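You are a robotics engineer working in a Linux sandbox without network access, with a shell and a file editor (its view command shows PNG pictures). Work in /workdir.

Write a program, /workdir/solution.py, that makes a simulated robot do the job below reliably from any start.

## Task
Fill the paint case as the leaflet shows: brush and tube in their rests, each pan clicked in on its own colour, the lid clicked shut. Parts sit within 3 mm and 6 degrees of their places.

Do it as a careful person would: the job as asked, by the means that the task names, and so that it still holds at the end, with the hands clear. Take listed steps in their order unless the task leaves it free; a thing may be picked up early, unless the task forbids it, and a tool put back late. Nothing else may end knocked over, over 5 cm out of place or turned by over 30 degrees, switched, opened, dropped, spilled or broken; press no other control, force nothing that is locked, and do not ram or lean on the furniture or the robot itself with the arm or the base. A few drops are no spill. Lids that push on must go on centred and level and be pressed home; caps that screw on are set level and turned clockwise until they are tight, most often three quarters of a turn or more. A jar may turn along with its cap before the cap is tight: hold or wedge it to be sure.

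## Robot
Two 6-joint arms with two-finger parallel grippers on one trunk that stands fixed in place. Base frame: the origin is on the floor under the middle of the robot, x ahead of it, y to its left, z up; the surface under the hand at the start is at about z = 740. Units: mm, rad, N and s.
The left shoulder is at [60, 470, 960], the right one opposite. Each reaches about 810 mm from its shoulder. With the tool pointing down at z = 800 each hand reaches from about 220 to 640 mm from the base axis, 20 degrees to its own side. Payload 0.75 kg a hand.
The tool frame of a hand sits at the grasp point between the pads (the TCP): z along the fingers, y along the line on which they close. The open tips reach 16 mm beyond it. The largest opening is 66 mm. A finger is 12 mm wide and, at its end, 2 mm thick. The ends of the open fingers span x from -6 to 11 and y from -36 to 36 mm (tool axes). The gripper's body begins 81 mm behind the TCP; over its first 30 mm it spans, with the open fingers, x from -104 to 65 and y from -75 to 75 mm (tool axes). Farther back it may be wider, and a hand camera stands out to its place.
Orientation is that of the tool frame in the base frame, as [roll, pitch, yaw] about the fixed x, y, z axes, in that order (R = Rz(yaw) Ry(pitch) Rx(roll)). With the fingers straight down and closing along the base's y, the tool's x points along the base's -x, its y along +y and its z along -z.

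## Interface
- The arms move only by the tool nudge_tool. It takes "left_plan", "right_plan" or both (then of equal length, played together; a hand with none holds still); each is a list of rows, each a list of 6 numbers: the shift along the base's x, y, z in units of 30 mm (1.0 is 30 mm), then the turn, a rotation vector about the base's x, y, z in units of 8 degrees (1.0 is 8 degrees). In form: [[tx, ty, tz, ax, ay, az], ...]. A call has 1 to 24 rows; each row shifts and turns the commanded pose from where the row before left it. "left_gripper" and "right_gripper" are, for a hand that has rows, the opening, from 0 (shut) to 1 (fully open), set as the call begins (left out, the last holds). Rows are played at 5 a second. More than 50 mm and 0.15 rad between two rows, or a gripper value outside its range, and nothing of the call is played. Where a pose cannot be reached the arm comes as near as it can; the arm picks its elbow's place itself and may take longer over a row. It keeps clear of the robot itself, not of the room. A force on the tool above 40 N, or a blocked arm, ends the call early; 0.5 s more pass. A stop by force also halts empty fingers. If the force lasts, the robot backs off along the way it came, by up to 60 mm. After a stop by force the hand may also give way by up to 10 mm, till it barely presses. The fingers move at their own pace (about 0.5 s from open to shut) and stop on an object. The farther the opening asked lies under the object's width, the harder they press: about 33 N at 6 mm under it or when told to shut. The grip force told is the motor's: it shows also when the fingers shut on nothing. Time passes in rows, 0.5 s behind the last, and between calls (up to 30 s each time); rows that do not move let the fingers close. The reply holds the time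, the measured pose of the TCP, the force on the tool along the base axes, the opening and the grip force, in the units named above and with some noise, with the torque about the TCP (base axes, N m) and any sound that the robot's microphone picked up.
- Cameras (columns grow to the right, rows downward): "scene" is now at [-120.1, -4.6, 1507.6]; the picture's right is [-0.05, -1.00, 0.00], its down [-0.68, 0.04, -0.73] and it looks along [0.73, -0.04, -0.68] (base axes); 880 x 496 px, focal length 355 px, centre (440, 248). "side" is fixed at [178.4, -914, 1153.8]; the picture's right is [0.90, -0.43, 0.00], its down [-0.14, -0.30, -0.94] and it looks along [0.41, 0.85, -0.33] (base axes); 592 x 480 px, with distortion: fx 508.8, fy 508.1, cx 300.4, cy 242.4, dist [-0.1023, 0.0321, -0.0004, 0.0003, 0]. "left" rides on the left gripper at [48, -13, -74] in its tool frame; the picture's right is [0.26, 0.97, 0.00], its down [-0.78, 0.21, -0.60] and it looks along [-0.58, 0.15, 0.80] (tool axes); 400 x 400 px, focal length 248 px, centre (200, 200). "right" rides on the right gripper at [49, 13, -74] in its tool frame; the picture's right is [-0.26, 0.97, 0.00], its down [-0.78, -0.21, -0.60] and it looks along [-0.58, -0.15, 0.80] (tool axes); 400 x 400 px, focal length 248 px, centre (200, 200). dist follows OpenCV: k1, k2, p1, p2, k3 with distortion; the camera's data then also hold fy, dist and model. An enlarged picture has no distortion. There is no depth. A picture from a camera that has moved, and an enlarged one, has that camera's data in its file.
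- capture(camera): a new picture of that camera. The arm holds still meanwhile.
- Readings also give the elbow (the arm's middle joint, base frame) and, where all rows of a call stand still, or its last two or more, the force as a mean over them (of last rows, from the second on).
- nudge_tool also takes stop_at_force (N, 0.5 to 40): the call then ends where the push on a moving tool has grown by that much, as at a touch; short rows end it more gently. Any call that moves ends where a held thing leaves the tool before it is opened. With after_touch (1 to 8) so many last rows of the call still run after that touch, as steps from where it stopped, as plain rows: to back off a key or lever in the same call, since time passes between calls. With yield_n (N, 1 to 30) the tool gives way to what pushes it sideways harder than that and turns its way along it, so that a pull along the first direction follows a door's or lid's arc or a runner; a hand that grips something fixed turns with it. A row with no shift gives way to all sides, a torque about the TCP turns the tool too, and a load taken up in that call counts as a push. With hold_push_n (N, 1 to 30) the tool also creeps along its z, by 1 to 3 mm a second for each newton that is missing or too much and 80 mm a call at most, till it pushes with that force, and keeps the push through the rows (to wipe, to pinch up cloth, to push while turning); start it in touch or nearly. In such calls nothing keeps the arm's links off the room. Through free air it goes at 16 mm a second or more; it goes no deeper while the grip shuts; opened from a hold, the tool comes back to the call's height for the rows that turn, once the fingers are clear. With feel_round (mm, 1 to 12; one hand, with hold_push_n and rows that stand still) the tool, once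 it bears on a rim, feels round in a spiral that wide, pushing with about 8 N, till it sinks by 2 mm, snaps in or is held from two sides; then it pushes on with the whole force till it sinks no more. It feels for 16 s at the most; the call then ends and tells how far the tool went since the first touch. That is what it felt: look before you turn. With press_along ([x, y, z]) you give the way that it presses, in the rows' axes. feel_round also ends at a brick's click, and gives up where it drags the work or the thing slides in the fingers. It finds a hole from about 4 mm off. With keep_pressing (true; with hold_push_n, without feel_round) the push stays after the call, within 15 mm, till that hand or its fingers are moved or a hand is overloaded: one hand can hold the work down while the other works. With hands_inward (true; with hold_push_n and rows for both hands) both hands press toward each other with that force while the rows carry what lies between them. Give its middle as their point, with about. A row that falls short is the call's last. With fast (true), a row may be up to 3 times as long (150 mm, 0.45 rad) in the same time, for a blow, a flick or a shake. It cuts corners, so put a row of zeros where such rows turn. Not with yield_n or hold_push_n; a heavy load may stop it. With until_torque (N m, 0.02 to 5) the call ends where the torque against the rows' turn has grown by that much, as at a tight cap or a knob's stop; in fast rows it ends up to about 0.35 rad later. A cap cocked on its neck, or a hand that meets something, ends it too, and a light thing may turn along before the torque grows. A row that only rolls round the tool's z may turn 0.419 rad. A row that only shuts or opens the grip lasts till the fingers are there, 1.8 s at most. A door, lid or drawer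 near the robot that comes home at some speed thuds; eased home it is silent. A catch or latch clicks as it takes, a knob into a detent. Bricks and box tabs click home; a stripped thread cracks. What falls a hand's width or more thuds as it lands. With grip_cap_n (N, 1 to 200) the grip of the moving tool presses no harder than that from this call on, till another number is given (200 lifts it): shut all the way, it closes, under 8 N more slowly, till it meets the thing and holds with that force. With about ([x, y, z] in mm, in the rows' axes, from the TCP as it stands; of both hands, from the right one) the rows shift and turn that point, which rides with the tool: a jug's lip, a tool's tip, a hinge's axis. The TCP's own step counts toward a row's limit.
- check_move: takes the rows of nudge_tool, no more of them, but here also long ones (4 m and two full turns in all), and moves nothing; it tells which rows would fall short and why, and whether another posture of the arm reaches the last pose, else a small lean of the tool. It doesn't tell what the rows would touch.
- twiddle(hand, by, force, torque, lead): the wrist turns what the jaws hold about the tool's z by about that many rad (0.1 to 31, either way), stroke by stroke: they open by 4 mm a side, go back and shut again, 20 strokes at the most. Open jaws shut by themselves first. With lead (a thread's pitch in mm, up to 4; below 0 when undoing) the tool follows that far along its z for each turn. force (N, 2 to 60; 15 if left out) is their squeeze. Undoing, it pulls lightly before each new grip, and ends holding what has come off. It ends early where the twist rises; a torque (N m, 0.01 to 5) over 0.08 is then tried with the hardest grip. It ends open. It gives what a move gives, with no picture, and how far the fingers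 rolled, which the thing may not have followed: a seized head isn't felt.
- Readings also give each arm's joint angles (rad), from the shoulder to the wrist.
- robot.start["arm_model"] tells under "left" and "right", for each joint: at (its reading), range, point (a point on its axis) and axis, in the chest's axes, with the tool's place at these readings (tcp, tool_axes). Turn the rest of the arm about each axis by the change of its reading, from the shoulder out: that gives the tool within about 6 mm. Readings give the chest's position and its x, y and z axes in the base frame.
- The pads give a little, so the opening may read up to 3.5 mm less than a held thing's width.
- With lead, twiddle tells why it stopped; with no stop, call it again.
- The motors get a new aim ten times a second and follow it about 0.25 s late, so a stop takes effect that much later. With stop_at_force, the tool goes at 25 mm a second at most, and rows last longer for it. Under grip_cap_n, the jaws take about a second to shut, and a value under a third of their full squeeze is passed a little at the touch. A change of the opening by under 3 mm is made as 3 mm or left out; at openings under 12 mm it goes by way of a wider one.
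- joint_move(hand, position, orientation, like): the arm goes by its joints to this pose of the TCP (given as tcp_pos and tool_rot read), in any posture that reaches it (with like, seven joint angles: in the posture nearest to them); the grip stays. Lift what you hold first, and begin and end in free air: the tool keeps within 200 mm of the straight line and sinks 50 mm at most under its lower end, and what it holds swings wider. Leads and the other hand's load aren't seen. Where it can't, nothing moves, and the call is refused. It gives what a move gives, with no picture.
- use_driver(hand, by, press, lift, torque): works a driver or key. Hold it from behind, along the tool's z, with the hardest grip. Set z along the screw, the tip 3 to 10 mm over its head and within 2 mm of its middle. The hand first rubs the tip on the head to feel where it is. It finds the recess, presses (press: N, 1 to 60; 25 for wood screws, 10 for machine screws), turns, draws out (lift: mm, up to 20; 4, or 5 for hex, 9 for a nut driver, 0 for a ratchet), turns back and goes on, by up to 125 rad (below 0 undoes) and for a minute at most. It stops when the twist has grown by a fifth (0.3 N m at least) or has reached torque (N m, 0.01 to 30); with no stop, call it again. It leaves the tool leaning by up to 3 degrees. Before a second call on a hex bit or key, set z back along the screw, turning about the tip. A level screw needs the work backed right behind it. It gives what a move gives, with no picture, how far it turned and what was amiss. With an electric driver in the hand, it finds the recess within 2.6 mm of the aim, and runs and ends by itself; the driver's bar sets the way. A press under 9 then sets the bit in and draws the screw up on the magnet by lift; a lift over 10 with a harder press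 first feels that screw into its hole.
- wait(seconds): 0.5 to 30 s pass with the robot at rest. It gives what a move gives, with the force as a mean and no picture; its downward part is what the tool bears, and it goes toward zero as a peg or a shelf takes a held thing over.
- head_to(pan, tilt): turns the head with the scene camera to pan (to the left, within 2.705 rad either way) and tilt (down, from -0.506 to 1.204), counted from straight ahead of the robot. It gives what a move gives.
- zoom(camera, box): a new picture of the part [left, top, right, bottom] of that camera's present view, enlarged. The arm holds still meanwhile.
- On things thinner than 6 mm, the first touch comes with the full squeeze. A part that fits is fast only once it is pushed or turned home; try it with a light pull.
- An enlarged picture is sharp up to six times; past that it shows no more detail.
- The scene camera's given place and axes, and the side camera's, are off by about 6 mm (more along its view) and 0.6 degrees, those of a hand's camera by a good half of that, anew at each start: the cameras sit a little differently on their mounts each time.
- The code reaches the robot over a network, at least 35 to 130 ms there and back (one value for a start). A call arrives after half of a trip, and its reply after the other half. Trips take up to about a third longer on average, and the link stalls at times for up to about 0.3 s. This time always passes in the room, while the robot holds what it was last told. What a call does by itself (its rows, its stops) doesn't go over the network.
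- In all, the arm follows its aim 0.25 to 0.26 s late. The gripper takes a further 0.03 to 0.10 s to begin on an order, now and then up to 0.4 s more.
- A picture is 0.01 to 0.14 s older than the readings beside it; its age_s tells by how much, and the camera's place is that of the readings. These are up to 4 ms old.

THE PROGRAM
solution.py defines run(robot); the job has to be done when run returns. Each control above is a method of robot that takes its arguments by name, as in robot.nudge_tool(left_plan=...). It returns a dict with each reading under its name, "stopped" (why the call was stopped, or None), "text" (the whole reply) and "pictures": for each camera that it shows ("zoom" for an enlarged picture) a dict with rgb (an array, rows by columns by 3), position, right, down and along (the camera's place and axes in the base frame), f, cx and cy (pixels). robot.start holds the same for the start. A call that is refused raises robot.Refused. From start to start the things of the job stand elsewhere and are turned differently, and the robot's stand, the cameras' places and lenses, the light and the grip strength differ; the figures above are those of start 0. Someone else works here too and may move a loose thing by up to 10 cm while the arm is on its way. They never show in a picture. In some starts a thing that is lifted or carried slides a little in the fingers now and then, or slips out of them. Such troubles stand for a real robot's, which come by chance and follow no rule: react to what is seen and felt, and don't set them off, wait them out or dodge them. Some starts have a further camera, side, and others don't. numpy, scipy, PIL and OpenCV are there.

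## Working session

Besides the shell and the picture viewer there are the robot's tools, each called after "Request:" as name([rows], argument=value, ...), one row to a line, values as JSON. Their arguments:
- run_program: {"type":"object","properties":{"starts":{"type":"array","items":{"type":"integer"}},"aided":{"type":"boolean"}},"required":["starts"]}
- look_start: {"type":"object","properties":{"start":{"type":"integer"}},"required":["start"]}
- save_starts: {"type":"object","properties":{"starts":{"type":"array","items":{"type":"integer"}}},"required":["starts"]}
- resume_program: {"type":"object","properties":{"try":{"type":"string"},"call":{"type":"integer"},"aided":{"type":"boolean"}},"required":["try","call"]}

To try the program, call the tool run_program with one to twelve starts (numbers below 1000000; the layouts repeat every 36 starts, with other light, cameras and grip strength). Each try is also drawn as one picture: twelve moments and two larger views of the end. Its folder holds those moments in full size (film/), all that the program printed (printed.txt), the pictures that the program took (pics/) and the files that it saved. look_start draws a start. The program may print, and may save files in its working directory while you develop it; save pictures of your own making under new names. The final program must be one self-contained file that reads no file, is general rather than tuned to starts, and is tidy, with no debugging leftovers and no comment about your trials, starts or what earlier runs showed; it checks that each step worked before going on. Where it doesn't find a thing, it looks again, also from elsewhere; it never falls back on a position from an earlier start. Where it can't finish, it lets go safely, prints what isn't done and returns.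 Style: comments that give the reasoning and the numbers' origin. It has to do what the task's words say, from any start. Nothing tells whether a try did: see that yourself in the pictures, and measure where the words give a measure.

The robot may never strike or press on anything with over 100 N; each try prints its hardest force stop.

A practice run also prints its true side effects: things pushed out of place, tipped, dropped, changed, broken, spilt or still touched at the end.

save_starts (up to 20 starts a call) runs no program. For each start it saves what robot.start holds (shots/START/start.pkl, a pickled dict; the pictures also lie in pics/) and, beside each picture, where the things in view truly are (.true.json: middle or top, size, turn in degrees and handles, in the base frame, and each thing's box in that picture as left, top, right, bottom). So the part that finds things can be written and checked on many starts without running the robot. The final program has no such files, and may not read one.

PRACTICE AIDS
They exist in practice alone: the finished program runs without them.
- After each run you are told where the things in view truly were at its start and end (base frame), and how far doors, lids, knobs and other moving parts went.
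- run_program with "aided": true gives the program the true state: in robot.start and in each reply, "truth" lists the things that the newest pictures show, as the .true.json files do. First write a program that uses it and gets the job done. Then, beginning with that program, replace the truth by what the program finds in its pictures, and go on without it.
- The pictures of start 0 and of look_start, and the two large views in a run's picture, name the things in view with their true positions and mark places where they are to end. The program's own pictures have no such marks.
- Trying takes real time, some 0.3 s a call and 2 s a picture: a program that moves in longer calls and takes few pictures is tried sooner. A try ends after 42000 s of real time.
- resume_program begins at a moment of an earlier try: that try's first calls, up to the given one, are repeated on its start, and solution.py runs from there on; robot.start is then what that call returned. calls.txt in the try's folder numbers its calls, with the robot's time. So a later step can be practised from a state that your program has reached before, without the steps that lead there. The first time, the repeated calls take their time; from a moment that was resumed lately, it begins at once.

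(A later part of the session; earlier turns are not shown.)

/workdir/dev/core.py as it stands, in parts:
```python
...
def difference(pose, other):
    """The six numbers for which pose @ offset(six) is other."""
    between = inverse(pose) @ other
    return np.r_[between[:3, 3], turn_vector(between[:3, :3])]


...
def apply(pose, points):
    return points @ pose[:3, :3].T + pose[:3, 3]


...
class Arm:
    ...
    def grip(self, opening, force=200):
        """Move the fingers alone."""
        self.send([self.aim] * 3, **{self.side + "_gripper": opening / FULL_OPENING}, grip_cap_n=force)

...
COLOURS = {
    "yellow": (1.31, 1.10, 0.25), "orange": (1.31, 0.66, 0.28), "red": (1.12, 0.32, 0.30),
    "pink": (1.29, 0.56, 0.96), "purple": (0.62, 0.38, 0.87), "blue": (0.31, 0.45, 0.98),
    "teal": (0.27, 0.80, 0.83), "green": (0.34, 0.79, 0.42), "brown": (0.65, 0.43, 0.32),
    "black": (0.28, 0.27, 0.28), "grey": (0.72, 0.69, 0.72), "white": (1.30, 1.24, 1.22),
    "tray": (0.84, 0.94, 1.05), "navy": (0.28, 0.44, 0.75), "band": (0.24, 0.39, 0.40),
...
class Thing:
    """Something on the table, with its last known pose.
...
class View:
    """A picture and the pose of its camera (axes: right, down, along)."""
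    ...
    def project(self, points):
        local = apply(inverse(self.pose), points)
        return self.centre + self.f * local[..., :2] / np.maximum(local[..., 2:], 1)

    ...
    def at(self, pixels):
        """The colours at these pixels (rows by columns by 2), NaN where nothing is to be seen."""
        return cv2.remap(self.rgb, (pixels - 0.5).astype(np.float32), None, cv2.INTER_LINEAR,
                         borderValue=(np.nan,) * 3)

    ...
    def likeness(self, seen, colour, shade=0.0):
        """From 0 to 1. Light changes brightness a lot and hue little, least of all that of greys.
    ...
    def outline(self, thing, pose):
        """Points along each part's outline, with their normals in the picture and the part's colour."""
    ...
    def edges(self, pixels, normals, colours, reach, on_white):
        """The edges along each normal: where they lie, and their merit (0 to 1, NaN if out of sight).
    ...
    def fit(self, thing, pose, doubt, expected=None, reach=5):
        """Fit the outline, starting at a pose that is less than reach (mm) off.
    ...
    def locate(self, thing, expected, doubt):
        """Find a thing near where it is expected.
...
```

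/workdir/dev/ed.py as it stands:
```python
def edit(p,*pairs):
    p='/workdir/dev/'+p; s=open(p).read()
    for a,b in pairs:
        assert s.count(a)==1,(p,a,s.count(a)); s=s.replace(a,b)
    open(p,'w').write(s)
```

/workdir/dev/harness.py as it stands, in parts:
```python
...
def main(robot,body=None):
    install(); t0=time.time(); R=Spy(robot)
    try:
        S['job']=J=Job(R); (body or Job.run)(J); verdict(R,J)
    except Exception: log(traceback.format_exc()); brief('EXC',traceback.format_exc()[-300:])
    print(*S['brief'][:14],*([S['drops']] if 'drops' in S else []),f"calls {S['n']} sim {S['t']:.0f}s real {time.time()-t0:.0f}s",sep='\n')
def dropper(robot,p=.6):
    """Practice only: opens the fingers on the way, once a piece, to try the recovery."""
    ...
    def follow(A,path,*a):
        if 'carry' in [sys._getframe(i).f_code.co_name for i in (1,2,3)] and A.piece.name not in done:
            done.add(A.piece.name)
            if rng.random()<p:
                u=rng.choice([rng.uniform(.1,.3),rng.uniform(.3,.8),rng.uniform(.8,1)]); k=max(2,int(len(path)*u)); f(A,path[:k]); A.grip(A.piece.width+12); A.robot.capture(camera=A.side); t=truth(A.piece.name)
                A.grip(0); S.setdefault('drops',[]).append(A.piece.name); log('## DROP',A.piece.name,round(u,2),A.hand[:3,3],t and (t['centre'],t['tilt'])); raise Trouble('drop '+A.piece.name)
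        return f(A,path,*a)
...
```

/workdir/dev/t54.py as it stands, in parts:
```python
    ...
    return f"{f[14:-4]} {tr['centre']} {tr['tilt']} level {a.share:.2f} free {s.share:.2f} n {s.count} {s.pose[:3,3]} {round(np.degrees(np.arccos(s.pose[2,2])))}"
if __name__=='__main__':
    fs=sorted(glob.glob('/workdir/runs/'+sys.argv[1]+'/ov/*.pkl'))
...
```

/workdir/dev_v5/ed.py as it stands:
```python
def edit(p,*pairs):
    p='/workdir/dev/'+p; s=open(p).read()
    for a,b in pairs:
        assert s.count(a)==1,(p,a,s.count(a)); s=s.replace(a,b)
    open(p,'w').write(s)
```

```bash
cd /workdir/runs; for d in 028_*; do echo $d; grep -h "DROP" $d/log.txt | cut -c1-150; done
```

```text
028_start60
116 ## DROP brush 0.14 [625.7 367.4 775.2] ([624.0, 363.0, 754.0], 45)
188 ## DROP red 0.2 [546.6 258.8 779.5] ([537.0, 251.0, 751.0], 0)
273 ## DROP orange 0.48 [ 540.4 -213.3  785.3] ([529.0, -219.0, 751.0], 0)
316 ## DROP blue 0.83 [317.2  69.2 783.7] ([309.0, 66.0, 758.0], 0)
377 ## DROP purple 0.87 [324.   94.5 780.2] ([312.0, 72.0, 758.0], 0)
443 ## DROP pink 0.47 [484.6 257.9 781.5] ([452.0, 309.0, 751.0], 180)
028_start64
422 ## DROP pink 0.89 [394.1   6.8 783.8] ([426.0, -18.0, 747.0], 0)
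467 ## DROP green 0.92 [313.5  70.9 782. ] ([304.0, 65.0, 758.0], 13)
534 ## DROP teal 0.97 [303.7 100.5 782.7] ([297.0, 97.0, 755.0], 0)
599 ## DROP brown 0.29 [ 567.  -217.6  783.1] ([556.0, -223.0, 751.0], 0)
643 ## DROP grey 0.66 [ 460.4 -134.6  787. ] ([452.0, -140.0, 747.0], 0)
718 ## DROP black 0.91 [315.6  -1.9 781.2] ([313.0, -22.0, 758.0], 0)
028_start68
71 ## DROP tube 0.81 [364.9 124.2 773.4] ([350.0, 125.0, 758.0], 23)
132 ## DROP brush 0.58 [494.8 169.9 771.7] ([485.0, 175.0, 745.0], 6)
225 ## DROP red 0.89 [319.5  22.5 780.4] ([310.0, 25.0, 758.0], 0)
288 ## DROP yellow 0.66 [391.3 108.3 782.1] ([366.0, 120.0, 753.0], 0)
354 ## DROP orange 0.84 [338.7 -52.3 779.1] ([316.0, -51.0, 763.0], 157)
028_start70
69 ## DROP tube 0.1 [632.5 267.4 762.2] ([638.0, 270.0, 754.0], 23)
118 ## DROP brush 0.75 [469.9 113.4 776.8] ([476.0, 115.0, 756.0], 22)
228 ## DROP yellow 0.28 [496.1 417.8 783.2] ([498.0, 418.0, 751.0], 0)
282 ## DROP orange 0.67 [511.8 -82.5 786.2] ([513.0, -82.0, 747.0], 0)
357 ## DROP purple 0.81 [392.2  -4.7 782.9] ([398.0, -3.0, 760.0], 39)
434 ## DROP pink 0.82 [414.3  21.7 784. ] ([424.0, 19.0, 762.0], 58)
028_start71
126 ## DROP brush 0.81 [369.8  -6.1 774.4] ([388.0, -10.0, 756.0], 122)
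207 ## DROP red 0.66 [364.1 101.1 781.5] ([350.0, 139.0, 747.0], 180)
028_start72
159 ## DROP red 0.17 [498.  228.9 770.6] ([500.0, 226.0, 751.0], 0)
203 ## DROP yellow 0.14 [560.2 343.7 769.6] ([564.0, 337.0, 751.0], 0)
284 ## DROP blue 0.24 [ 482.  -281.8  778.9] ([514.0, -322.0, 751.0], 180)
```

```bash
cd /workdir/dev; python - <<'E'
from ed import edit
edit('harness.py',("if rng.random()<p:","if rng.random()<p and not S.get('bad') and not A.piece.long:"),
("A.grip(0); S.setdefault","S['bad']=bool(t and t['tilt']>30); A.grip(0); S.setdefault"))
E
cat > ../solution.py <<'E'
import sys; sys.path.insert(0,'/workdir/dev')
from harness import *
def run(robot): dropper(robot,.9); main(robot)
E
```

```text
(no output)
```

Request:
run_program(starts=[71,72,60,70], aided=true)

```text
start 71: the program ran to its end; ended at 1359 s after 754 calls; force stops 0; side effects: none; picture: runs/029_start71/film.png
truly, at the start (base frame, mm): paint case middle [534.0, -49.0, 747.0], turned 65.0 degrees; short brush middle [644.0, 306.0, 754.0], turned -92.0 degrees; paint tube middle [524.0, 291.0, 751.0], turned -174.0 degrees; teal paint pan middle [446.0, 344.0, 751.0], turned 88.0 degrees; red paint pan middle [438.0, 245.0, 751.0], turned -22.0 degrees; black paint pan middle [501.0, 172.0, 751.0], turned 67.0 degrees; yellow paint pan middle [510.0, 341.0, 751.0], turned 88.0 degrees; purple paint pan middle [594.0, 245.0, 751.0], turned -74.0 degrees; white paint pan middle [497.0, 235.0, 751.0], turned 162.0 degrees; green paint pan middle [575.0, 338.0, 751.0], turned 88.0 degrees; pink paint pan middle [553.0, 198.0, 751.0], turned 0.0 degrees; blue paint pan middle [457.0, -254.0, 751.0], turned -79.0 degrees; brown paint pan middle [510.0, -283.0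, 751.0], turned 23.0 degrees; orange paint pan middle [580.0, -264.0, 751.0], turned 91.0 degrees; grey paint pan middle [646.0, -263.0, 751.0], turned 91.0 degrees; case lid middle [550.0, -402.0, 762.0], turned 1.0 degrees
truly, at the end (base frame, mm): paint case middle [335.0, 3.0, 747.0], turned 84.0 degrees; short brush middle [330.0, -36.0, 755.0], turned 83.0 degrees; paint tube middle [344.0, 84.0, 755.0], turned 83.0 degrees; teal paint pan middle [360.0, -95.0, 753.0], turned 22.0 degrees; red paint pan middle [297.0, -12.0, 753.0], turned -77.0 degrees; black paint pan middle [373.0, 18.0, 753.0], turned 41.0 degrees; yellow paint pan middle [288.0, -87.0, 753.0], turned 24.0 degrees; purple paint pan middle [305.0, 64.0, 753.0], turned -120.0 degrees; white paint pan middle [381.0, 93.0, 753.0], turned 140.0 degrees; green paint pan middle [364.0, -58.0, 753.0], turned 40.0 degrees; pink paint pan middle [301.0, 26.0, 753.0], turned -45.0 degrees; blue paint pan middle [310.0, 101.0, 753.0], turned 72.0 degrees; brown paint pan middle [368.0, -20.0, 753.0], turned 53.0 degrees; orange paint pan middle [292.0, -50.0, 753.0], turned 147.0 degrees; grey paint pan middle [377.0, 56.0, 753.0], turned 121.0 degrees; case lid middle [335.0, 3.0, 765.0], turned 83.0 degrees
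VERDICT ok ['tube [-1.8 -0.5  0. ] -1', 'brush [-0.3  0.9  0. ] -1']
26 Setback: the case is not where it was.
753 The case is filled and shut.
['red', 'yellow', 'orange', 'blue']
calls 754 sim 1359s real 1195s

start 72: the program ran to its end; ended at 1521 s after 835 calls; force stops 0; side effects: none; picture: runs/029_start72/film.png
truly, at the start (base frame, mm): paint case middle [540.0, -76.0, 747.0], turned -50.0 degrees; short brush middle [699.0, 314.0, 754.0], turned -89.0 degrees; paint tube middle [649.0, 214.0, 751.0], turned -11.0 degrees; teal paint pan middle [498.0, 340.0, 751.0], turned 91.0 degrees; red paint pan middle [499.0, 265.0, 751.0], turned 91.0 degrees; black paint pan middle [501.0, 190.0, 751.0], turned 91.0 degrees; yellow paint pan middle [563.0, 341.0, 751.0], turned 91.0 degrees; purple paint pan middle [557.0, 246.0, 751.0], turned -151.0 degrees; white paint pan middle [576.0, 180.0, 751.0], turned -102.0 degrees; green paint pan middle [628.0, 342.0, 751.0], turned 91.0 degrees; pink paint pan middle [629.0, 267.0, 751.0], turned 91.0 degrees; blue paint pan middle [481.0, -283.0, 751.0], turned 89.0 degrees; brown paint pan middle [547.0, -313.0, 751.0], turned -108.0 degrees; orange paint pan middle [602.0, -293.0, 751.0], turned 56.0 degrees; grey paint pan middle [672.0, -303.0, 751.0], turned 175.0 degrees; case lid middle [578.0, -421.0, 762.0], turned -1.0 degrees
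truly, at the end (base frame, mm): paint case middle [377.0, -7.0, 747.0], turned -139.0 degrees; short brush middle [407.0, 19.0, 755.0], turned -139.0 degrees; paint tube middle [313.0, -62.0, 755.0], turned -139.0 degrees; teal paint pan middle [425.0, 82.0, 753.0], turned 14.0 degrees; red paint pan middle [415.0, -22.0, 753.0], turned 52.0 degrees; black paint pan middle [339.0, 8.0, 753.0], turned 25.0 degrees; yellow paint pan middle [472.0, 28.0, 753.0], turned 58.0 degrees; purple paint pan middle [357.0, -72.0, 753.0], turned 143.0 degrees; white paint pan middle [281.0, -42.0, 753.0], turned -163.0 degrees; green paint pan middle [396.0, 58.0, 753.0], turned 65.0 degrees; pink paint pan middle [386.0, -47.0, 753.0], turned 0.0 degrees; blue paint pan middle [328.0, -96.0, 753.0], turned 136.0 degrees; brown paint pan middle [367.0, 33.0, 753.0], turned -74.0 degrees; orange paint pan middle [443.0, 3.0, 753.0], turned 90.0 degrees; grey paint pan middle [310.0, -17.0, 753.0], turned -142.0 degrees; case lid middle [377.0, -7.0, 766.0], turned 41.0 degrees
VERDICT ['lid [0. 0. 1.]'] ['tube [ 1.1 -0.5  0. ] 0', 'brush [-0.7  0.1  0. ] 0']
376 Setback: there is no way to carry the pink.
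737 Setback: the lid is not where it was.
748 Setback: the brush is not where it was.
759 Setback: the brush is not where it was.
770 Setback: the brush is not where it was.
797 Setback: the brush is not where it was.
808 Setback: the brush is not where it was.
819 Setback: the brush is not where it was.
830 Setback: the brush is not where it was.
834 Not in place: lid.
['red', 'yellow', 'blue', 'pink']
calls 835 sim 1520s real 1343s

start 60: the program ran to its end; ended at 1039 s after 564 calls; force stops 0; side effects: none; picture: runs/029_start60/film.png
truly, at the start (base frame, mm): paint case middle [540.0, -2.0, 747.0], turned 84.0 degrees; short brush middle [625.0, 363.0, 754.0], turned -90.0 degrees; paint tube middle [625.0, 232.0, 754.0], turned -90.0 degrees; teal paint pan middle [425.0, 392.0, 751.0], turned 90.0 degrees; red paint pan middle [543.0, 255.0, 751.0], turned 22.0 degrees; black paint pan middle [432.0, 276.0, 751.0], turned 17.0 degrees; yellow paint pan middle [490.0, 392.0, 751.0], turned 90.0 degrees; purple paint pan middle [490.0, 317.0, 751.0], turned 90.0 degrees; white paint pan middle [490.0, 242.0, 751.0], turned 90.0 degrees; green paint pan middle [555.0, 392.0, 751.0], turned 90.0 degrees; pink paint pan middle [546.0, 341.0, 751.0], turned 126.0 degrees; blue paint pan middle [430.0, -232.0, 751.0], turned 91.0 degrees; brown paint pan middle [496.0, -231.0, 751.0], turned 91.0 degrees; orange paint pan middle [562.0, -230.0, 751.0], turned 91.0 degrees; grey paint pan middle [626.0, -242.0, 751.0], turned 37.0 degrees; case lid middle [531.0, -368.0, 762.0], turned 1.0 degrees
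truly, at the end (base frame, mm): paint case middle [342.0, 16.0, 747.0], turned 96.0 degrees; short brush middle [346.0, -24.0, 755.0], turned 96.0 degrees; paint tube middle [333.0, 99.0, 755.0], turned 96.0 degrees; teal paint pan middle [388.0, -74.0, 753.0], turned 64.0 degrees; red paint pan middle [308.0, -6.0, 753.0], turned -10.0 degrees; black paint pan middle [376.0, 39.0, 753.0], turned -13.0 degrees; yellow paint pan middle [316.0, -82.0, 753.0], turned 40.0 degrees; purple paint pan middle [300.0, 69.0, 753.0], turned 58.0 degrees; white paint pan middle [368.0, 115.0, 753.0], turned 86.0 degrees; green paint pan middle [384.0, -37.0, 753.0], turned 44.0 degrees; pink paint pan middle [304.0, 32.0, 753.0], turned 68.0 degrees; blue paint pan middle [296.0, 107.0, 753.0], turned 123.0 degrees; brown paint pan middle [380.0, 1.0, 753.0], turned 120.0 degrees; orange paint pan middle [312.0, -44.0, 753.0], turned 122.0 degrees; grey paint pan middle [372.0, 77.0, 753.0], turned 72.0 degrees; case lid middle [342.0, 16.0, 765.0], turned 96.0 degrees
VERDICT ok ['tube [0.2 0.3 0. ] 0', 'brush [-1.2  0.2  0. ] 0']
279 Setback: the purple is not where it was.
563 The case is filled and shut.
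['red']
calls 564 sim 1039s real 935s

start 70: the program ran to its end; ended at 1795 s after 970 calls; force stops 0; side effects: none; picture: runs/029_start70/film.png
truly, at the start (base frame, mm): paint case middle [543.0, 26.0, 747.0], turned -176.0 degrees; short brush middle [633.0, 400.0, 754.0], turned -88.0 degrees; paint tube middle [637.0, 269.0, 754.0], turned -88.0 degrees; teal paint pan middle [432.0, 423.0, 751.0], turned 92.0 degrees; red paint pan middle [435.0, 348.0, 751.0], turned 92.0 degrees; black paint pan middle [425.0, 282.0, 751.0], turned 11.0 degrees; yellow paint pan middle [497.0, 425.0, 751.0], turned 92.0 degrees; purple paint pan middle [579.0, 295.0, 751.0], turned -151.0 degrees; white paint pan middle [492.0, 248.0, 751.0], turned -93.0 degrees; green paint pan middle [562.0, 427.0, 751.0], turned 92.0 degrees; pink paint pan middle [545.0, 379.0, 751.0], turned -149.0 degrees; blue paint pan middle [425.0, -170.0, 751.0], turned 95.0 degrees; brown paint pan middle [491.0, -165.0, 751.0], turned 95.0 degrees; orange paint pan middle [556.0, -160.0, 751.0], turned 95.0 degrees; grey paint pan middle [623.0, -193.0, 751.0], turned 82.0 degrees; case lid middle [535.0, -299.0, 762.0], turned 5.0 degrees
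truly, at the end (base frame, mm): paint case middle [394.0, 6.0, 747.0], turned -143.0 degrees; short brush middle [425.0, 29.0, 755.0], turned -143.0 degrees; paint tube middle [328.0, -44.0, 755.0], turned -143.0 degrees; teal paint pan middle [448.0, 92.0, 753.0], turned -144.0 degrees; red paint pan middle [431.0, -11.0, 753.0], turned 58.0 degrees; black paint pan middle [357.0, 24.0, 753.0], turned -65.0 degrees; yellow paint pan middle [492.0, 35.0, 753.0], turned 56.0 degrees; purple paint pan middle [370.0, -57.0, 753.0], turned 143.0 degrees; white paint pan middle [297.0, -22.0, 753.0], turned -153.0 degrees; green paint pan middle [418.0, 69.0, 753.0], turned 42.0 degrees; pink paint pan middle [401.0, -34.0, 753.0], turned 116.0 degrees; blue paint pan middle [340.0, -79.0, 753.0], turned 117.0 degrees; brown paint pan middle [388.0, 47.0, 753.0], turned 114.0 degrees; orange paint pan middle [461.0, 12.0, 753.0], turned 113.0 degrees; grey paint pan middle [327.0, 1.0, 753.0], turned 151.0 degrees; case lid middle [394.0, 6.0, 765.0], turned 37.0 degrees
VERDICT ok ['tube [-0.5  0.2  0. ] 0', 'brush [0.4 0.3 0. ] 0']
37 Setback: something is in the fingers' way.
550 Setback: the teal is not where it was.
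558 Setback: there is no way to take the teal.
567 Setback: there is no way to take the teal.
593 Setback: there is no way to take the teal.
799 Setback: something is in the fingers' way.
912 Setback: the right arm stopped: stopped in row 6 (right hand): the held thing left the tool; the commanded pose is now the measured one.
969 The case is filled and shut.
['red', 'orange', 'blue', 'purple', 'pink', 'green', 'teal']
calls 970 sim 1795s real 1551s
```

```bash
cd /workdir/runs/029_start72; awk '$1>=700 && $1<=775' log.txt | cut -c1-230; ls ov | awk -F_ '$1>=715 && $1<=750' | tr '\n' ' '
```

```text
701   press 8 [-0.1  1.2  1.3] [-4.   7.3 16.2] 0.0
702   press 11 [-0.1  1.   1.2] [-1.1  2.6 19.6] 0.0
703    REPLY nudge_tool None ['heard: snap']
703   press 14 [-0.4  1.6  0.2] [-1.8  3.8 22.8] 0.0
704  push black True
709  locate tube KNOWN share 0.78 n 69 moved [ 0.4 -0.8 -0.6] [-0.   0.   0.1] at [311.9 -61.2 754.9] -139.1 true ([313.0, -62.0, 755.0], -139.0, 0)
709  locate case KNOWN share 0.80 n 209 moved [-0.9 -0.8 -0. ] [ 0.1 -0.1  0.3] at [376.   -5.9 746. ] -138.9 true ([377.0, -7.0, 747.0], -139.0, 0)
709  inspect tube 0.46 miss [ 1.3 -0.4 -0.3] true (array([ 1.1, -0.5,  0. ]), 0)
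711  locate brush KNOWN share 0.82 n 89 moved [ 0.2 -0.7  0.4] [ 0.  -0.  -0.1] at [404.9  20.1 755.4] -139.0 true ([407.0, 19.0, 755.0], -139.0, 22)
711  locate case KNOWN share 0.66 n 169 moved [ 0.7 -1.6  0. ] [ 0.3 -0.  -0.3] at [374.5  -5.2 746. ] -139.2 true ([377.0, -7.0, 747.0], -139.0, 0)
711  inspect brush 0.31 miss [-0.6  0.7  0.3] true (array([-0.7,  0.1,  0. ]), 22)
711 == put_in lid t 1287.8
711  move right 0.2 24 None [374.5  -5.2 746. ]
713  locate lid LYING share 0.98 n 129 moved [ 0.3 -0.5  3.4] [-0.1  0.  -0.4] at [ 578.2 -420.   747.4] 179.1 true ([578.0, -421.0, 762.0], -1.0, 0)
713  move right 0.2 24 None [374.5  -5.2 746. ]
715  locate lid ENDWISE share 0.98 n 131 moved [-1.  -0.3 -2.5] [ 0.2 -0.1  0. ] at [ 579.2 -419.7  744.9] 179.1 true ([578.0, -421.0, 762.0], -1.0, 0)
715  move right 0.2 24 None [374.5  -5.2 746. ]
716  settle right 0.4 [0.3 0.2 0.2] F [-1.6 -0.4 -0.1] lean 0 at [ 579.2 -419.6  787.4]
717  settle right 0.8 [ 0.5  0.2 -0.5] F [-1.7 -0.5 -1.1] lean 0 at [ 579.2 -419.6  771.4]
718  grip right 0 -> 13.2 F [-2.  -0.8 -0.2]
721  locate case KNOWN share 0.69 n 133 moved [0.1 1.6 1.2] [-0.1 -0.2  0.1] at [375.5  -6.5 747.2] -139.1 true ([377.0, -7.0, 747.0], -139.0, 0)
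727  settle right 1.9 [ 0.1 -0.7 -1.8] F [-0.4 -0.2 -2.3] lean 0 at [375.3  -6.7 782.8]
733  settle right 2.5 [0.8 1.  2.2] F [ 2.8  3.8 -1.1] lean 0 at [375.3  -6.7 775.3]
733  lower lid True [0.8 1.  3.7] [ 2.8  3.8 -1.1]
734  grip right 20 -> 20.2 F [-1.6 -3.7 -0.6]
737  locate lid KNOWN share 0.39 n 52 moved [-0.6 11.  -0.1] [-0.  -0.   0.3] at [383.1 -14.4 748.6] -138.8 true ([377.0, -7.0, 766.0], 41.0, 0)
737  locate lid FALLEN share 0.41 n 52 moved [ 2.6  6.6 -6.1] [-4.9 -5.8  1.5] at [377.8 -13.2 742.6] -137.4 true ([377.0, -7.0, 766.0], 41.0, 0)
737 ## 737 Setback: the lid is not where it was.
738  grip right 66.0 -> 66.0 F [ 0.9 -0.3 -1. ]
743 == survey {'tray': [593, 269], 'lid': None, 'case': [376, -7]}
743    off {'case': 1}
743  slide None
746  locate tube KNOWN share 0.68 n 60 moved [ 0.5 -0.4 -0.4] [-0.   0.  -0.4] at [312.1 -61.  754.5] -139.5 true ([313.0, -62.0, 755.0], -139.0, 0)
746  locate case KNOWN share 0.68 n 180 moved [-1.  -0.4 -0.2] [ 0.2 -0.1  0. ] at [376.2  -5.6 745.8] -139.2 true ([377.0, -7.0, 747.0], -139.0, 0)
746  inspect tube 0.51 miss [ 1.5  0.  -0.3] true (array([ 1.1, -0.5,  0. ]), 0)
748  locate brush KNOWN share 0.26 n 29 moved [-0.  -0.6 -0.1] [ 0.  -0.   0.4] at [405.3  20.5 754.6] -138.8 true ([407.0, 19.0, 755.0], -139.0, 22)
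748  locate brush FALLEN share 0.30 n 32 moved [-0.8 -1.3 -3.3] [0.  1.1 0.1] at [405.5  21.4 751.4] -139.1 true ([407.0, 19.0, 755.0], -139.0, 22)
748 ## 748 Setback: the brush is not where it was.
749  grip right 66.0 -> 66.0 F [0.5 0.  0.4]
754 == survey {'tray': [593, 269], 'lid': None, 'case': [376, -7]}
754    off {'case': 1}
754  slide None
757  locate tube KNOWN share 0.70 n 61 moved [ 0.8 -0.3 -0.5] [ 0.   0.  -0.3] at [311.9 -61.3 754.5] -139.4 true ([313.0, -62.0, 755.0], -139.0, 0)
757  locate case KNOWN share 0.67 n 176 moved [-0.9 -0.2 -0.5] [ 0.1 -0.1  0.1] at [376.3  -5.8 745.5] -139.1 true ([377.0, -7.0, 747.0], -139.0, 0)
757  inspect tube 0.59 miss [ 1.8 -0.2 -0.1] true (array([ 1.1, -0.5,  0. ]), 0)
759  locate brush KNOWN share 0.24 n 26 moved [ 0.1 -0.6 -0.1] [ 0.  -0.   0.3] at [405.3  20.2 754.3] -138.8 true ([407.0, 19.0, 755.0], -139.0, 22)
759  locate brush FALLEN share 0.29 n 31 moved [-1.2 -1.4 -3.1] [-0.   0.1  0.3] at [405.8  21.6 751.3] -138.8 true ([407.0, 19.0, 755.0], -139.0, 22)
759 ## 759 Setback: the brush is not where it was.
760  grip right 66.0 -> 66.0 F [ 3.   3.3 -0.8]
765 == survey {'tray': [593, 269], 'lid': None, 'case': [376, -7]}
765    off {'case': 1}
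765  slide None
768  locate tube KNOWN share 0.72 n 63 moved [ 0.8 -0.4 -0.5] [-0.   0.  -0.3] at [311.8 -61.3 754.5] -139.4 true ([313.0, -62.0, 755.0], -139.0, 0)
768  locate case KNOWN share 0.72 n 188 moved [-0.6 -0.2 -0.1] [ 0.1 -0.1  0.1] at [376.1  -6.  745.9] -139.1 true ([377.0, -7.0, 747.0], -139.0, 0)
768  inspect tube 0.50 miss [ 1.5 -0.3 -0.5] true (array([ 1.1, -0.5,  0. ]), 0)
770  locate brush KNOWN share 0.28 n 31 moved [-0.1 -0.6 -0.1] [ 0.  -0.   0.3] at [405.3  20.  754.7] -138.8 true ([407.0, 19.0, 755.0], -139.0, 22)
770  locate brush FALLEN share 0.31 n 34 moved [-1.3 -1.2 -3. ] [0.4 0.4 0.2] at [405.8  21.3 751.8] -138.8 true ([407.0, 19.0, 755.0], -139.0, 22)
770 ## 770 Setback: the brush is not where it was.
771  grip right 66.0 -> 66.0 F [ 2.4  3.  -0.8]
715_lid.pkl 715_lid.png 715_lid_ENDWISE.jpg 721_case.pkl 721_case.png 721_case_KNOWN.jpg 737_lid.pkl 737_lid.png 737_lid_FALLEN.jpg 737_lid_KNOWN.jpg 746_case.pkl 746_case.png 746_case_KNOWN.jpg 746_tube.pkl 746_tube.png 746_tube_KNOWN.jpg 748_brush.pkl 748_brush.png 748_brush_FALLEN.jpg 748_brush_KNOWN.jpg 
```

```bash
cd /workdir/runs/029_start72/ov; python - <<'E'
import cv2,numpy as np
ims=[cv2.resize(cv2.imread(f),(700,700)) for f in ['737_lid.png','737_lid_KNOWN.jpg']]
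cv2.imwrite('/workdir/pics/a.png',np.hstack(ims))
E
```

```text
(no output)
```

View /workdir/pics/a.png

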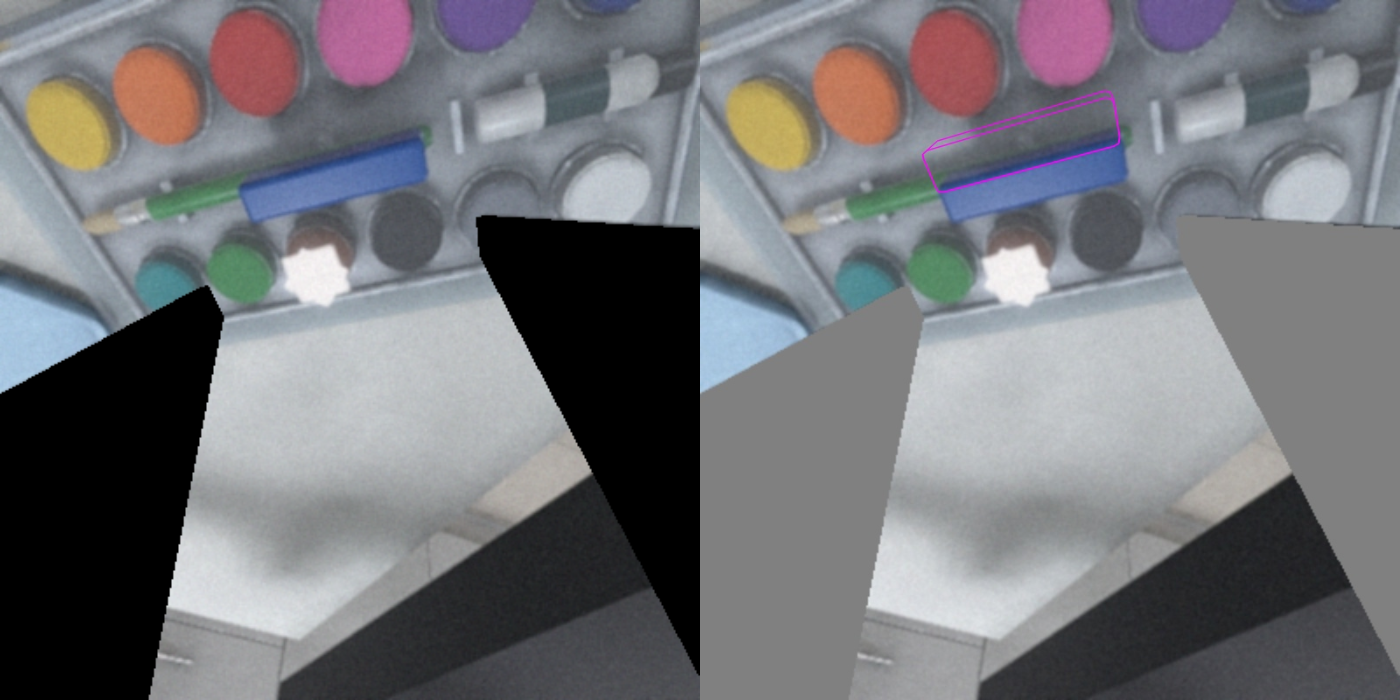

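```bash
cd /workdir/dev; cat > t56.py <<'E'
import sys,pickle; sys.path.insert(0,'/workdir/dev')
from core import *
import core
np.set_printoptions(precision=2,suppress=True,linewidth=160)
def load(f):
    pose,white,fo,centre,exp,tr,parts,cp,doubt=pickle.load(open(f+'.pkl','rb'))
    im=cv2.imread(f+'.png')[...,::-1]; V=View(im,fo,centre,pose); V.rgb[im.sum(2)==0]=np.nan; V.white=white
    return V,exp,tr,parts,cp,doubt
if __name__=='__main__':
    V,exp,tr,parts,cp,doubt=load(sys.argv[1]); T=Thing('x',parts)
    print(V.white, exp[:3,3])
    r=V.fit(T,exp,doubt,exp); print(r.share,r.count,r.shown,difference(exp,r.pose))
    pts,n,c=V.outline(T,r.pose); px=V.project(apply(r.pose,pts))
    mid=V.project(apply(r.pose,parts[0][0].mean(0)[None])); col=V.at(mid[None])[0,0]; print(col,col/V.white,V.likeness(col,COLOURS[parts[0][1]],1.5))
    where,merit=V.edges(px,n,c,2.5,False); print(np.nanmax(merit,1))
    im=cv2.resize(np.nan_to_num(V.rgb)[...,::-1].astype(np.uint8),None,fx=4,fy=4)
    for p,m in zip(px,np.nanmax(merit,1)): cv2.circle(im,tuple((p*4).astype(int)),2,(0,255,0) if m>.3 else (0,0,255),-1)
    c=(px.mean(0)*4).astype(int); cv2.imwrite('/workdir/pics/a.png',im[max(0,c[1]-250):c[1]+250,max(0,c[0]-400):c[0]+400])
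E
python t56.py ../runs/029_start72/ov/737_lid
```

```text
[148.97 164.49 188.68] [375.46  -6.49 748.71]
0.31007751937984496 40 129 [0.22 0.37 0.99 0.   0.   0.01]
[ 99.16 125.33 175.65] [0.67 0.76 0.93] 0.016033595
[0.41 0.44 0.44 0.38 0.38 0.3  0.28 0.22 0.31 0.29 0.27 0.27 0.3  0.31 0.13 0.12 0.12 0.25 0.11 0.19 0.14 0.13 0.14 0.13 0.17 0.12 0.14 0.14 0.25 0.26 0.3
 0.38 0.44 0.57 0.6  0.55 0.46 0.57 0.63 0.59 0.63 0.09 0.22 0.6  0.52 0.43 0.2  0.   0.68 0.64 0.56 0.56 0.   0.76 0.65 0.66 0.83 0.76 0.4  0.63 0.57 0.59
 0.57 0.41 0.41 0.44 0.44 0.38 0.39 0.41 0.34 0.23 0.31 0.3  0.28 0.28 0.29 0.14 0.13 0.14 0.13 0.25 0.11 0.19 0.14 0.13 0.14 0.13 0.18 0.16 0.14 0.14 0.24
 0.26 0.27 0.36 0.47 0.43 0.04 0.05 0.04 0.08 0.08 0.08 0.12 0.07 0.07 0.09 0.07 0.1  0.12 0.06 0.12 0.06 0.05 0.08 0.07 0.08 0.07 0.06 0.11 0.06 0.08 0.04
 0.08 0.48 0.57 0.58 0.57 0.41]
```

View /workdir/pics/a.png

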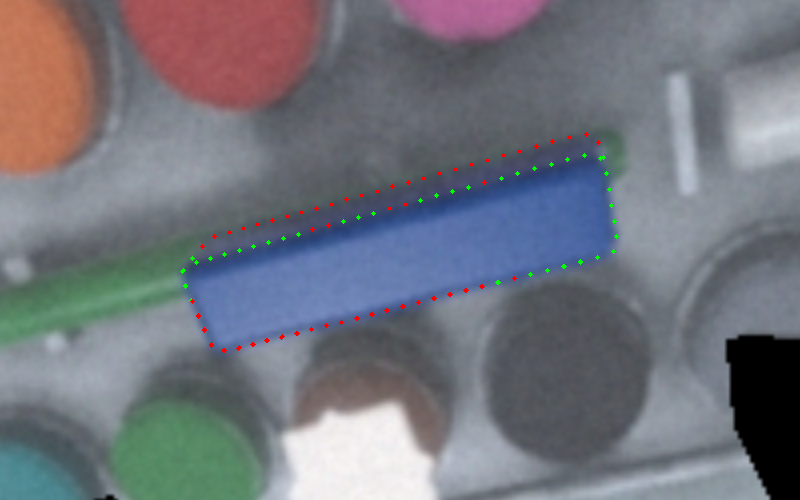

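```bash
cd /workdir/dev; cat > t57.py <<'E'
from t56 import *
import glob,os
for d in sys.argv[1:]:
    rows={}
    for f in sorted(glob.glob(d+'/ov/*.pkl'),key=lambda f:int(os.path.basename(f).split('_')[0])):
        pose,white,fo,centre,exp,tr,parts,cp,doubt=pickle.load(open(f,'rb'))
        rows.setdefault(round(fo,1),[]).append((os.path.basename(f)[:-4],white))
    for k,v in rows.items():
        w=np.array([x[1] for x in v]); h=np.log(w[:,2]/w[:,0]); b=w.mean(1)
        print(d[-12:],k,len(v),'med',np.median(w,0).round(),'hue pct',np.percentile(h,[0,10,50,90,100]).round(2),'bright',np.percentile(b,[0,10,50,90,100]).round(),'| last',v[-1][0],v[-1][1].round())
E
python t57.py ../runs/029_start* ../runs/027_start5*
```

```text
/029_start60 247.8 89 med [133. 139. 141.] hue pct [0.   0.03 0.05 0.1  0.18] bright [113. 122. 139. 155. 164.] | last 551_lid [142. 155. 167.]
/029_start70 247.8 128 med [132. 147. 161.] hue pct [0.14 0.17 0.21 0.22 0.36] bright [126. 135. 146. 178. 219.] | last 958_lid [147. 173. 211.]
/029_start71 247.8 111 med [149. 158. 155.] hue pct [-0.01  0.01  0.03  0.07  0.2 ] bright [115. 134. 154. 170. 205.] | last 741_lid [125. 146. 153.]
/029_start72 247.8 119 med [171. 181. 186.] hue pct [-0.03  0.05  0.09  0.12  0.24] bright [144. 161. 179. 192. 200.] | last 830_brush [166. 177. 184.]
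/027_start52 247.8 89 med [131. 140. 141.] hue pct [-0.02  0.03  0.07  0.1   0.13] bright [112. 117. 138. 158. 169.] | last 495_lid [111. 111. 114.]
/027_start57 247.8 84 med [134. 147. 152.] hue pct [0.05 0.09 0.13 0.14 0.2 ] bright [108. 119. 144. 157. 167.] | last 524_case [106. 113. 123.]
/027_start59 247.8 101 med [137. 146. 143.] hue pct [-0.07  0.01  0.04  0.07  0.09] bright [104. 116. 142. 171. 181.] | last 532_case [114. 113. 115.]
```

```bash
cd /workdir/dev; cat > t58.py <<'E'
from t56 import *
import glob,os
for d in sorted(glob.glob('../runs/02[5-9]_start*')):
    fs=sorted(glob.glob(d+'/ov/*.pkl'),key=lambda f:int(os.path.basename(f).split('_')[0]))
    out=[]
    for f in fs:
        if not f.endswith('_lid.pkl'): continue
        try: V,exp,tr,parts,cp,doubt=load(f[:-4])
        except Exception as e: continue
        r=[V.locate(Thing('x',[(c,n) for c,_ in HANDLE]),exp,doubt) for n in ('navy','veiled navy')]
        out.append(f"{os.path.basename(f)[:-8]}:{r[0].share:.2f}/{r[1].share:.2f}({norm((r[0].pose-r[1].pose)[:3,3]):.1f})")
    if out: print(d[8:],*out,flush=True)
E
timeout 550 python t58.py
```

```text
025_start11 453:0.98/0.97(2.6) 455:0.99/0.92(0.1) 471:0.43/0.89(0.6)
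025_start12 455:0.99/0.94(1.0) 457:0.99/0.87(2.4) 477:0.80/0.97(1.9)
025_start15 465:0.98/0.83(2.4) 467:1.00/0.79(0.4) 482:0.57/1.00(1.4)
025_start37 524:0.98/0.87(2.7) 526:1.00/0.85(0.2) 549:0.92/0.64(0.9)
025_start38 587:0.99/0.84(0.1) 589:0.99/0.49(2.7) 611:0.93/0.87(1.1)
025_start41 503:1.00/0.99(0.5) 505:1.00/0.82(2.8) 521:0.56/0.98(0.3)
025_start43 458:0.98/0.84(0.2) 460:0.96/0.78(0.5) 475:0.44/0.94(2.0)
025_start45 454:0.98/0.94(2.2) 456:0.99/0.83(0.5) 475:0.63/0.93(0.7)
025_start49 464:0.99/0.94(0.6) 466:1.00/0.94(2.1) 481:0.79/0.92(0.7)
026_start38 479:1.00/0.83(0.2) 481:1.00/0.55(2.7) 497:0.88/0.93(0.2)
026_start41 549:0.98/1.00(2.4) 551:0.98/0.75(2.0) 570:0.99/0.98(0.8) 572:0.97/0.76(0.1) 609:0.61/0.98(0.1)
026_start53 555:0.99/0.98(0.1) 557:0.99/0.83(2.8) 576:0.79/0.69(1.7)
026_start54 473:0.96/0.96(3.5) 475:0.98/0.84(1.4) 491:0.79/0.89(1.4)
026_start55 422:0.98/0.95(2.5) 424:1.00/0.72(0.2) 441:0.77/0.93(2.8)
026_start56 502:0.99/0.96(2.8) 504:0.99/0.82(3.4) 523:0.79/0.96(0.8)
026_start66 482:0.97/0.83(0.1) 484:0.98/0.94(0.0) 513:0.71/0.79(2.6)
026_start69 500:0.99/0.91(0.1) 502:0.99/0.83(0.1) 518:0.95/0.97(0.2)
027_start52 472:0.98/0.92(2.2) 474:0.99/0.83(0.8) 495:0.79/0.72(1.1)
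027_start57 501:0.98/0.96(1.1) 503:1.00/0.81(1.5) 524:0.66/0.96(1.7)
027_start59 513:0.99/0.93(2.4) 515:0.96/0.86(2.3) 532:0.78/0.92(1.5)
027_start61 482:0.98/0.96(3.8) 484:1.00/0.95(2.2) 503:0.58/0.98(0.6)
027_start62 451:0.96/0.90(2.9) 453:1.00/0.80(1.2) 470:0.79/0.91(1.9)
027_start63 469:0.98/0.96(1.4) 471:0.96/0.77(3.7) 489:0.80/0.95(0.7)
027_start65 480:0.98/0.98(2.4) 482:1.00/0.94(0.4) 498:0.79/0.88(2.1)
027_start67 436:1.00/0.89(1.7) 438:1.00/0.78(2.4) 456:0.86/0.96(0.6)
028_start64 802:0.97/0.99(2.9) 804:1.00/0.80(0.3) 828:0.78/0.90(0.3)
029_start60 532:1.00/0.96(2.5) 534:1.00/0.79(1.4) 551:0.78/0.98(1.3)
029_start70 902:0.98/0.88(2.2) 905:0.99/0.83(2.2) 928:0.98/0.83(1.1) 931:1.00/0.88(0.2) 958:0.57/0.80(1.2)
029_start71 720:0.97/0.93(3.0) 722:0.99/0.75(1.5) 741:0.77/0.79(0.3)
029_start72 713:0.98/0.95(0.1) 715:0.98/0.83(2.2) 737:0.39/0.71(10.8)
```

```bash
cd /workdir/runs; grep -n "DROP\|Setback\|== put_in\| move \| push " 029_start71/log.txt | cut -c1-130 | head -90
```

```text
20:26 ## 26 Setback: the case is not where it was.
54:77 == put_in tube t 150.7
55:77  move left 0.5 25 None [347.5  89.4 755. ]
57:81  move left 4.5 25 None [347.5  89.4 755. ]
59:84  move left 4.5 25 None [347.5  89.4 755. ]
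71:110 == put_in tube t 210.7
72:110  move left 1.5 25 None [346.5  89.8 755.2]
75:112  move left 1.9 25 None [346.4  89.8 755.3]
77:115  move left 2.9 25 None [345.9  89.5 755.1]
89:141 == put_in tube t 260.2
90:141  move left 1.4 25 None [346.7  89.  755.2]
93:143  move left 1.2 25 None [346.6  89.1 755.1]
95:146  move left 2.1 25 None [346.5  88.8 755.5]
107:173 == put_in brush t 310.0
108:173  move left 2.8 21 None [332.3 -32.3 755.3]
110:175  move left 2.3 21 None [332.3 -32.3 755.3]
112:178  move left 2.4 21 None [332.3 -32.3 755.3]
124:199 == put_in red t 363.5
125:199  move left 1.2 41 None [300.6  -8.9 754.3]
127:201  move left 1.2 41 None [300.6  -8.9 754.3]
133:218 ## DROP red 0.87 [312.6   4.8 780.2] ([307.0, 4.0, 758.0], 0)
134:218 218 Setback: drop red.
139:224 == put_in red t 403.4
188:244  move left 1.1 41 None [299.7  -8.7 753. ]
191:249  move left 1.4 41 None [299.9  -9.2 754.2]
210:274  push red True
211:274 == put_in yellow t 494.1
212:274  move left 2.0 41 None [289.6 -83.6 754.2]
214:277  move left 2.0 41 None [289.6 -83.6 754.2]
220:289 ## DROP yellow 0.42 [468.6 265.  785.1] ([467.0, 260.0, 751.0], 0)
221:289 289 Setback: drop yellow.
226:295 == put_in yellow t 526.9
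227:295  move left 1.8 41 None [289.5 -82.9 753. ]
229:297  move left 1.8 41 None [289.5 -82.9 753. ]
248:321  push yellow True
249:321 == put_in orange t 573.6
250:321  move right 1.4 41 None [295.1 -46.5 755. ]
253:326  move right 1.4 41 None [295.1 -46.5 755. ]
259:333 ## DROP orange 0.21 [ 587.9 -255.7  782.6] ([583.0, -260.0, 751.0], 0)
260:333 333 Setback: drop orange.
265:339 == put_in orange t 604.6
266:339  move right 1.3 41 None [294.1 -45.6 753. ]
268:342  move right 1.3 41 None [294.1 -45.6 753. ]
287:364  push orange True
288:364 == put_in blue t 649.4
289:364  move right 2.9 41 None [313.2 105.4 753.1]
291:366  move right 2.9 41 None [313.2 105.4 753.1]
297:375 ## DROP blue 0.58 [394.9 -80.7 786.3] ([422.0, -85.0, 747.0], 180)
298:375 375 Setback: drop blue.
303:381 == put_in blue t 678.5
304:381  move right 2.6 41 None [312.3 105.4 753. ]
306:384  move right 2.6 41 None [312.3 105.4 753. ]
329:414  push blue False
330:414 == put_in blue t 732.1
331:414  move left 49.8 41 None [290.  240.  754.8]
334:419  move left 49.8 41 None [290.  240.  754.8]
339:435 == put_in blue t 786.4
340:435  move left 21.7 41 None [290. 240. 747.]
343:439  move left 21.7 41 None [290. 240. 747.]
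348:453 == put_in blue t 839.5
349:453  move left 1.1 41 None [311.4 104.8 753.8]
351:455  move left 1.1 41 None [311.4 104.8 753.8]
369:474  push blue True
370:474 == put_in purple t 875.9
371:474  move left 1.4 41 None [305.6  67.  753.3]
373:477  move left 1.4 41 None [305.6  67.  753.3]
393:504  push purple True
394:504 == put_in pink t 924.6
395:504  move left 1.4 41 None [301.9  29.9 753.2]
397:506  move left 1.4 41 None [301.9  29.9 753.2]
416:531  push pink True
417:531 == put_in green t 969.7
418:531  move left 2.4 41 None [365.5 -55.  753.7]
420:534  move left 2.4 41 None [365.5 -55.  753.7]
439:563  push green True
440:563 == put_in teal t 1023.5
441:563  move left 3.4 41 None [362.6 -92.3 754.1]
443:566  move left 3.4 41 None [362.6 -92.3 754.1]
462:597  push teal True
463:597 == put_in brown t 1080.1
464:597  move right 1.0 41 None [371.4 -16.9 754.1]
466:601  move right 1.0 41 None [371.4 -16.9 754.1]
486:622  push brown True
487:622 == put_in grey t 1125.9
488:622  move right 2.9 41 None [379.8  60.1 753.9]
490:625  move right 2.8 41 None [379.8  60.1 753.9]
508:649  push grey True
509:649 == put_in white t 1173.2
510:649  move left 1.1 41 None [382.5  97.9 753.5]
512:653  move left 1.1 41 None [382.5  97.9 753.5]
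```

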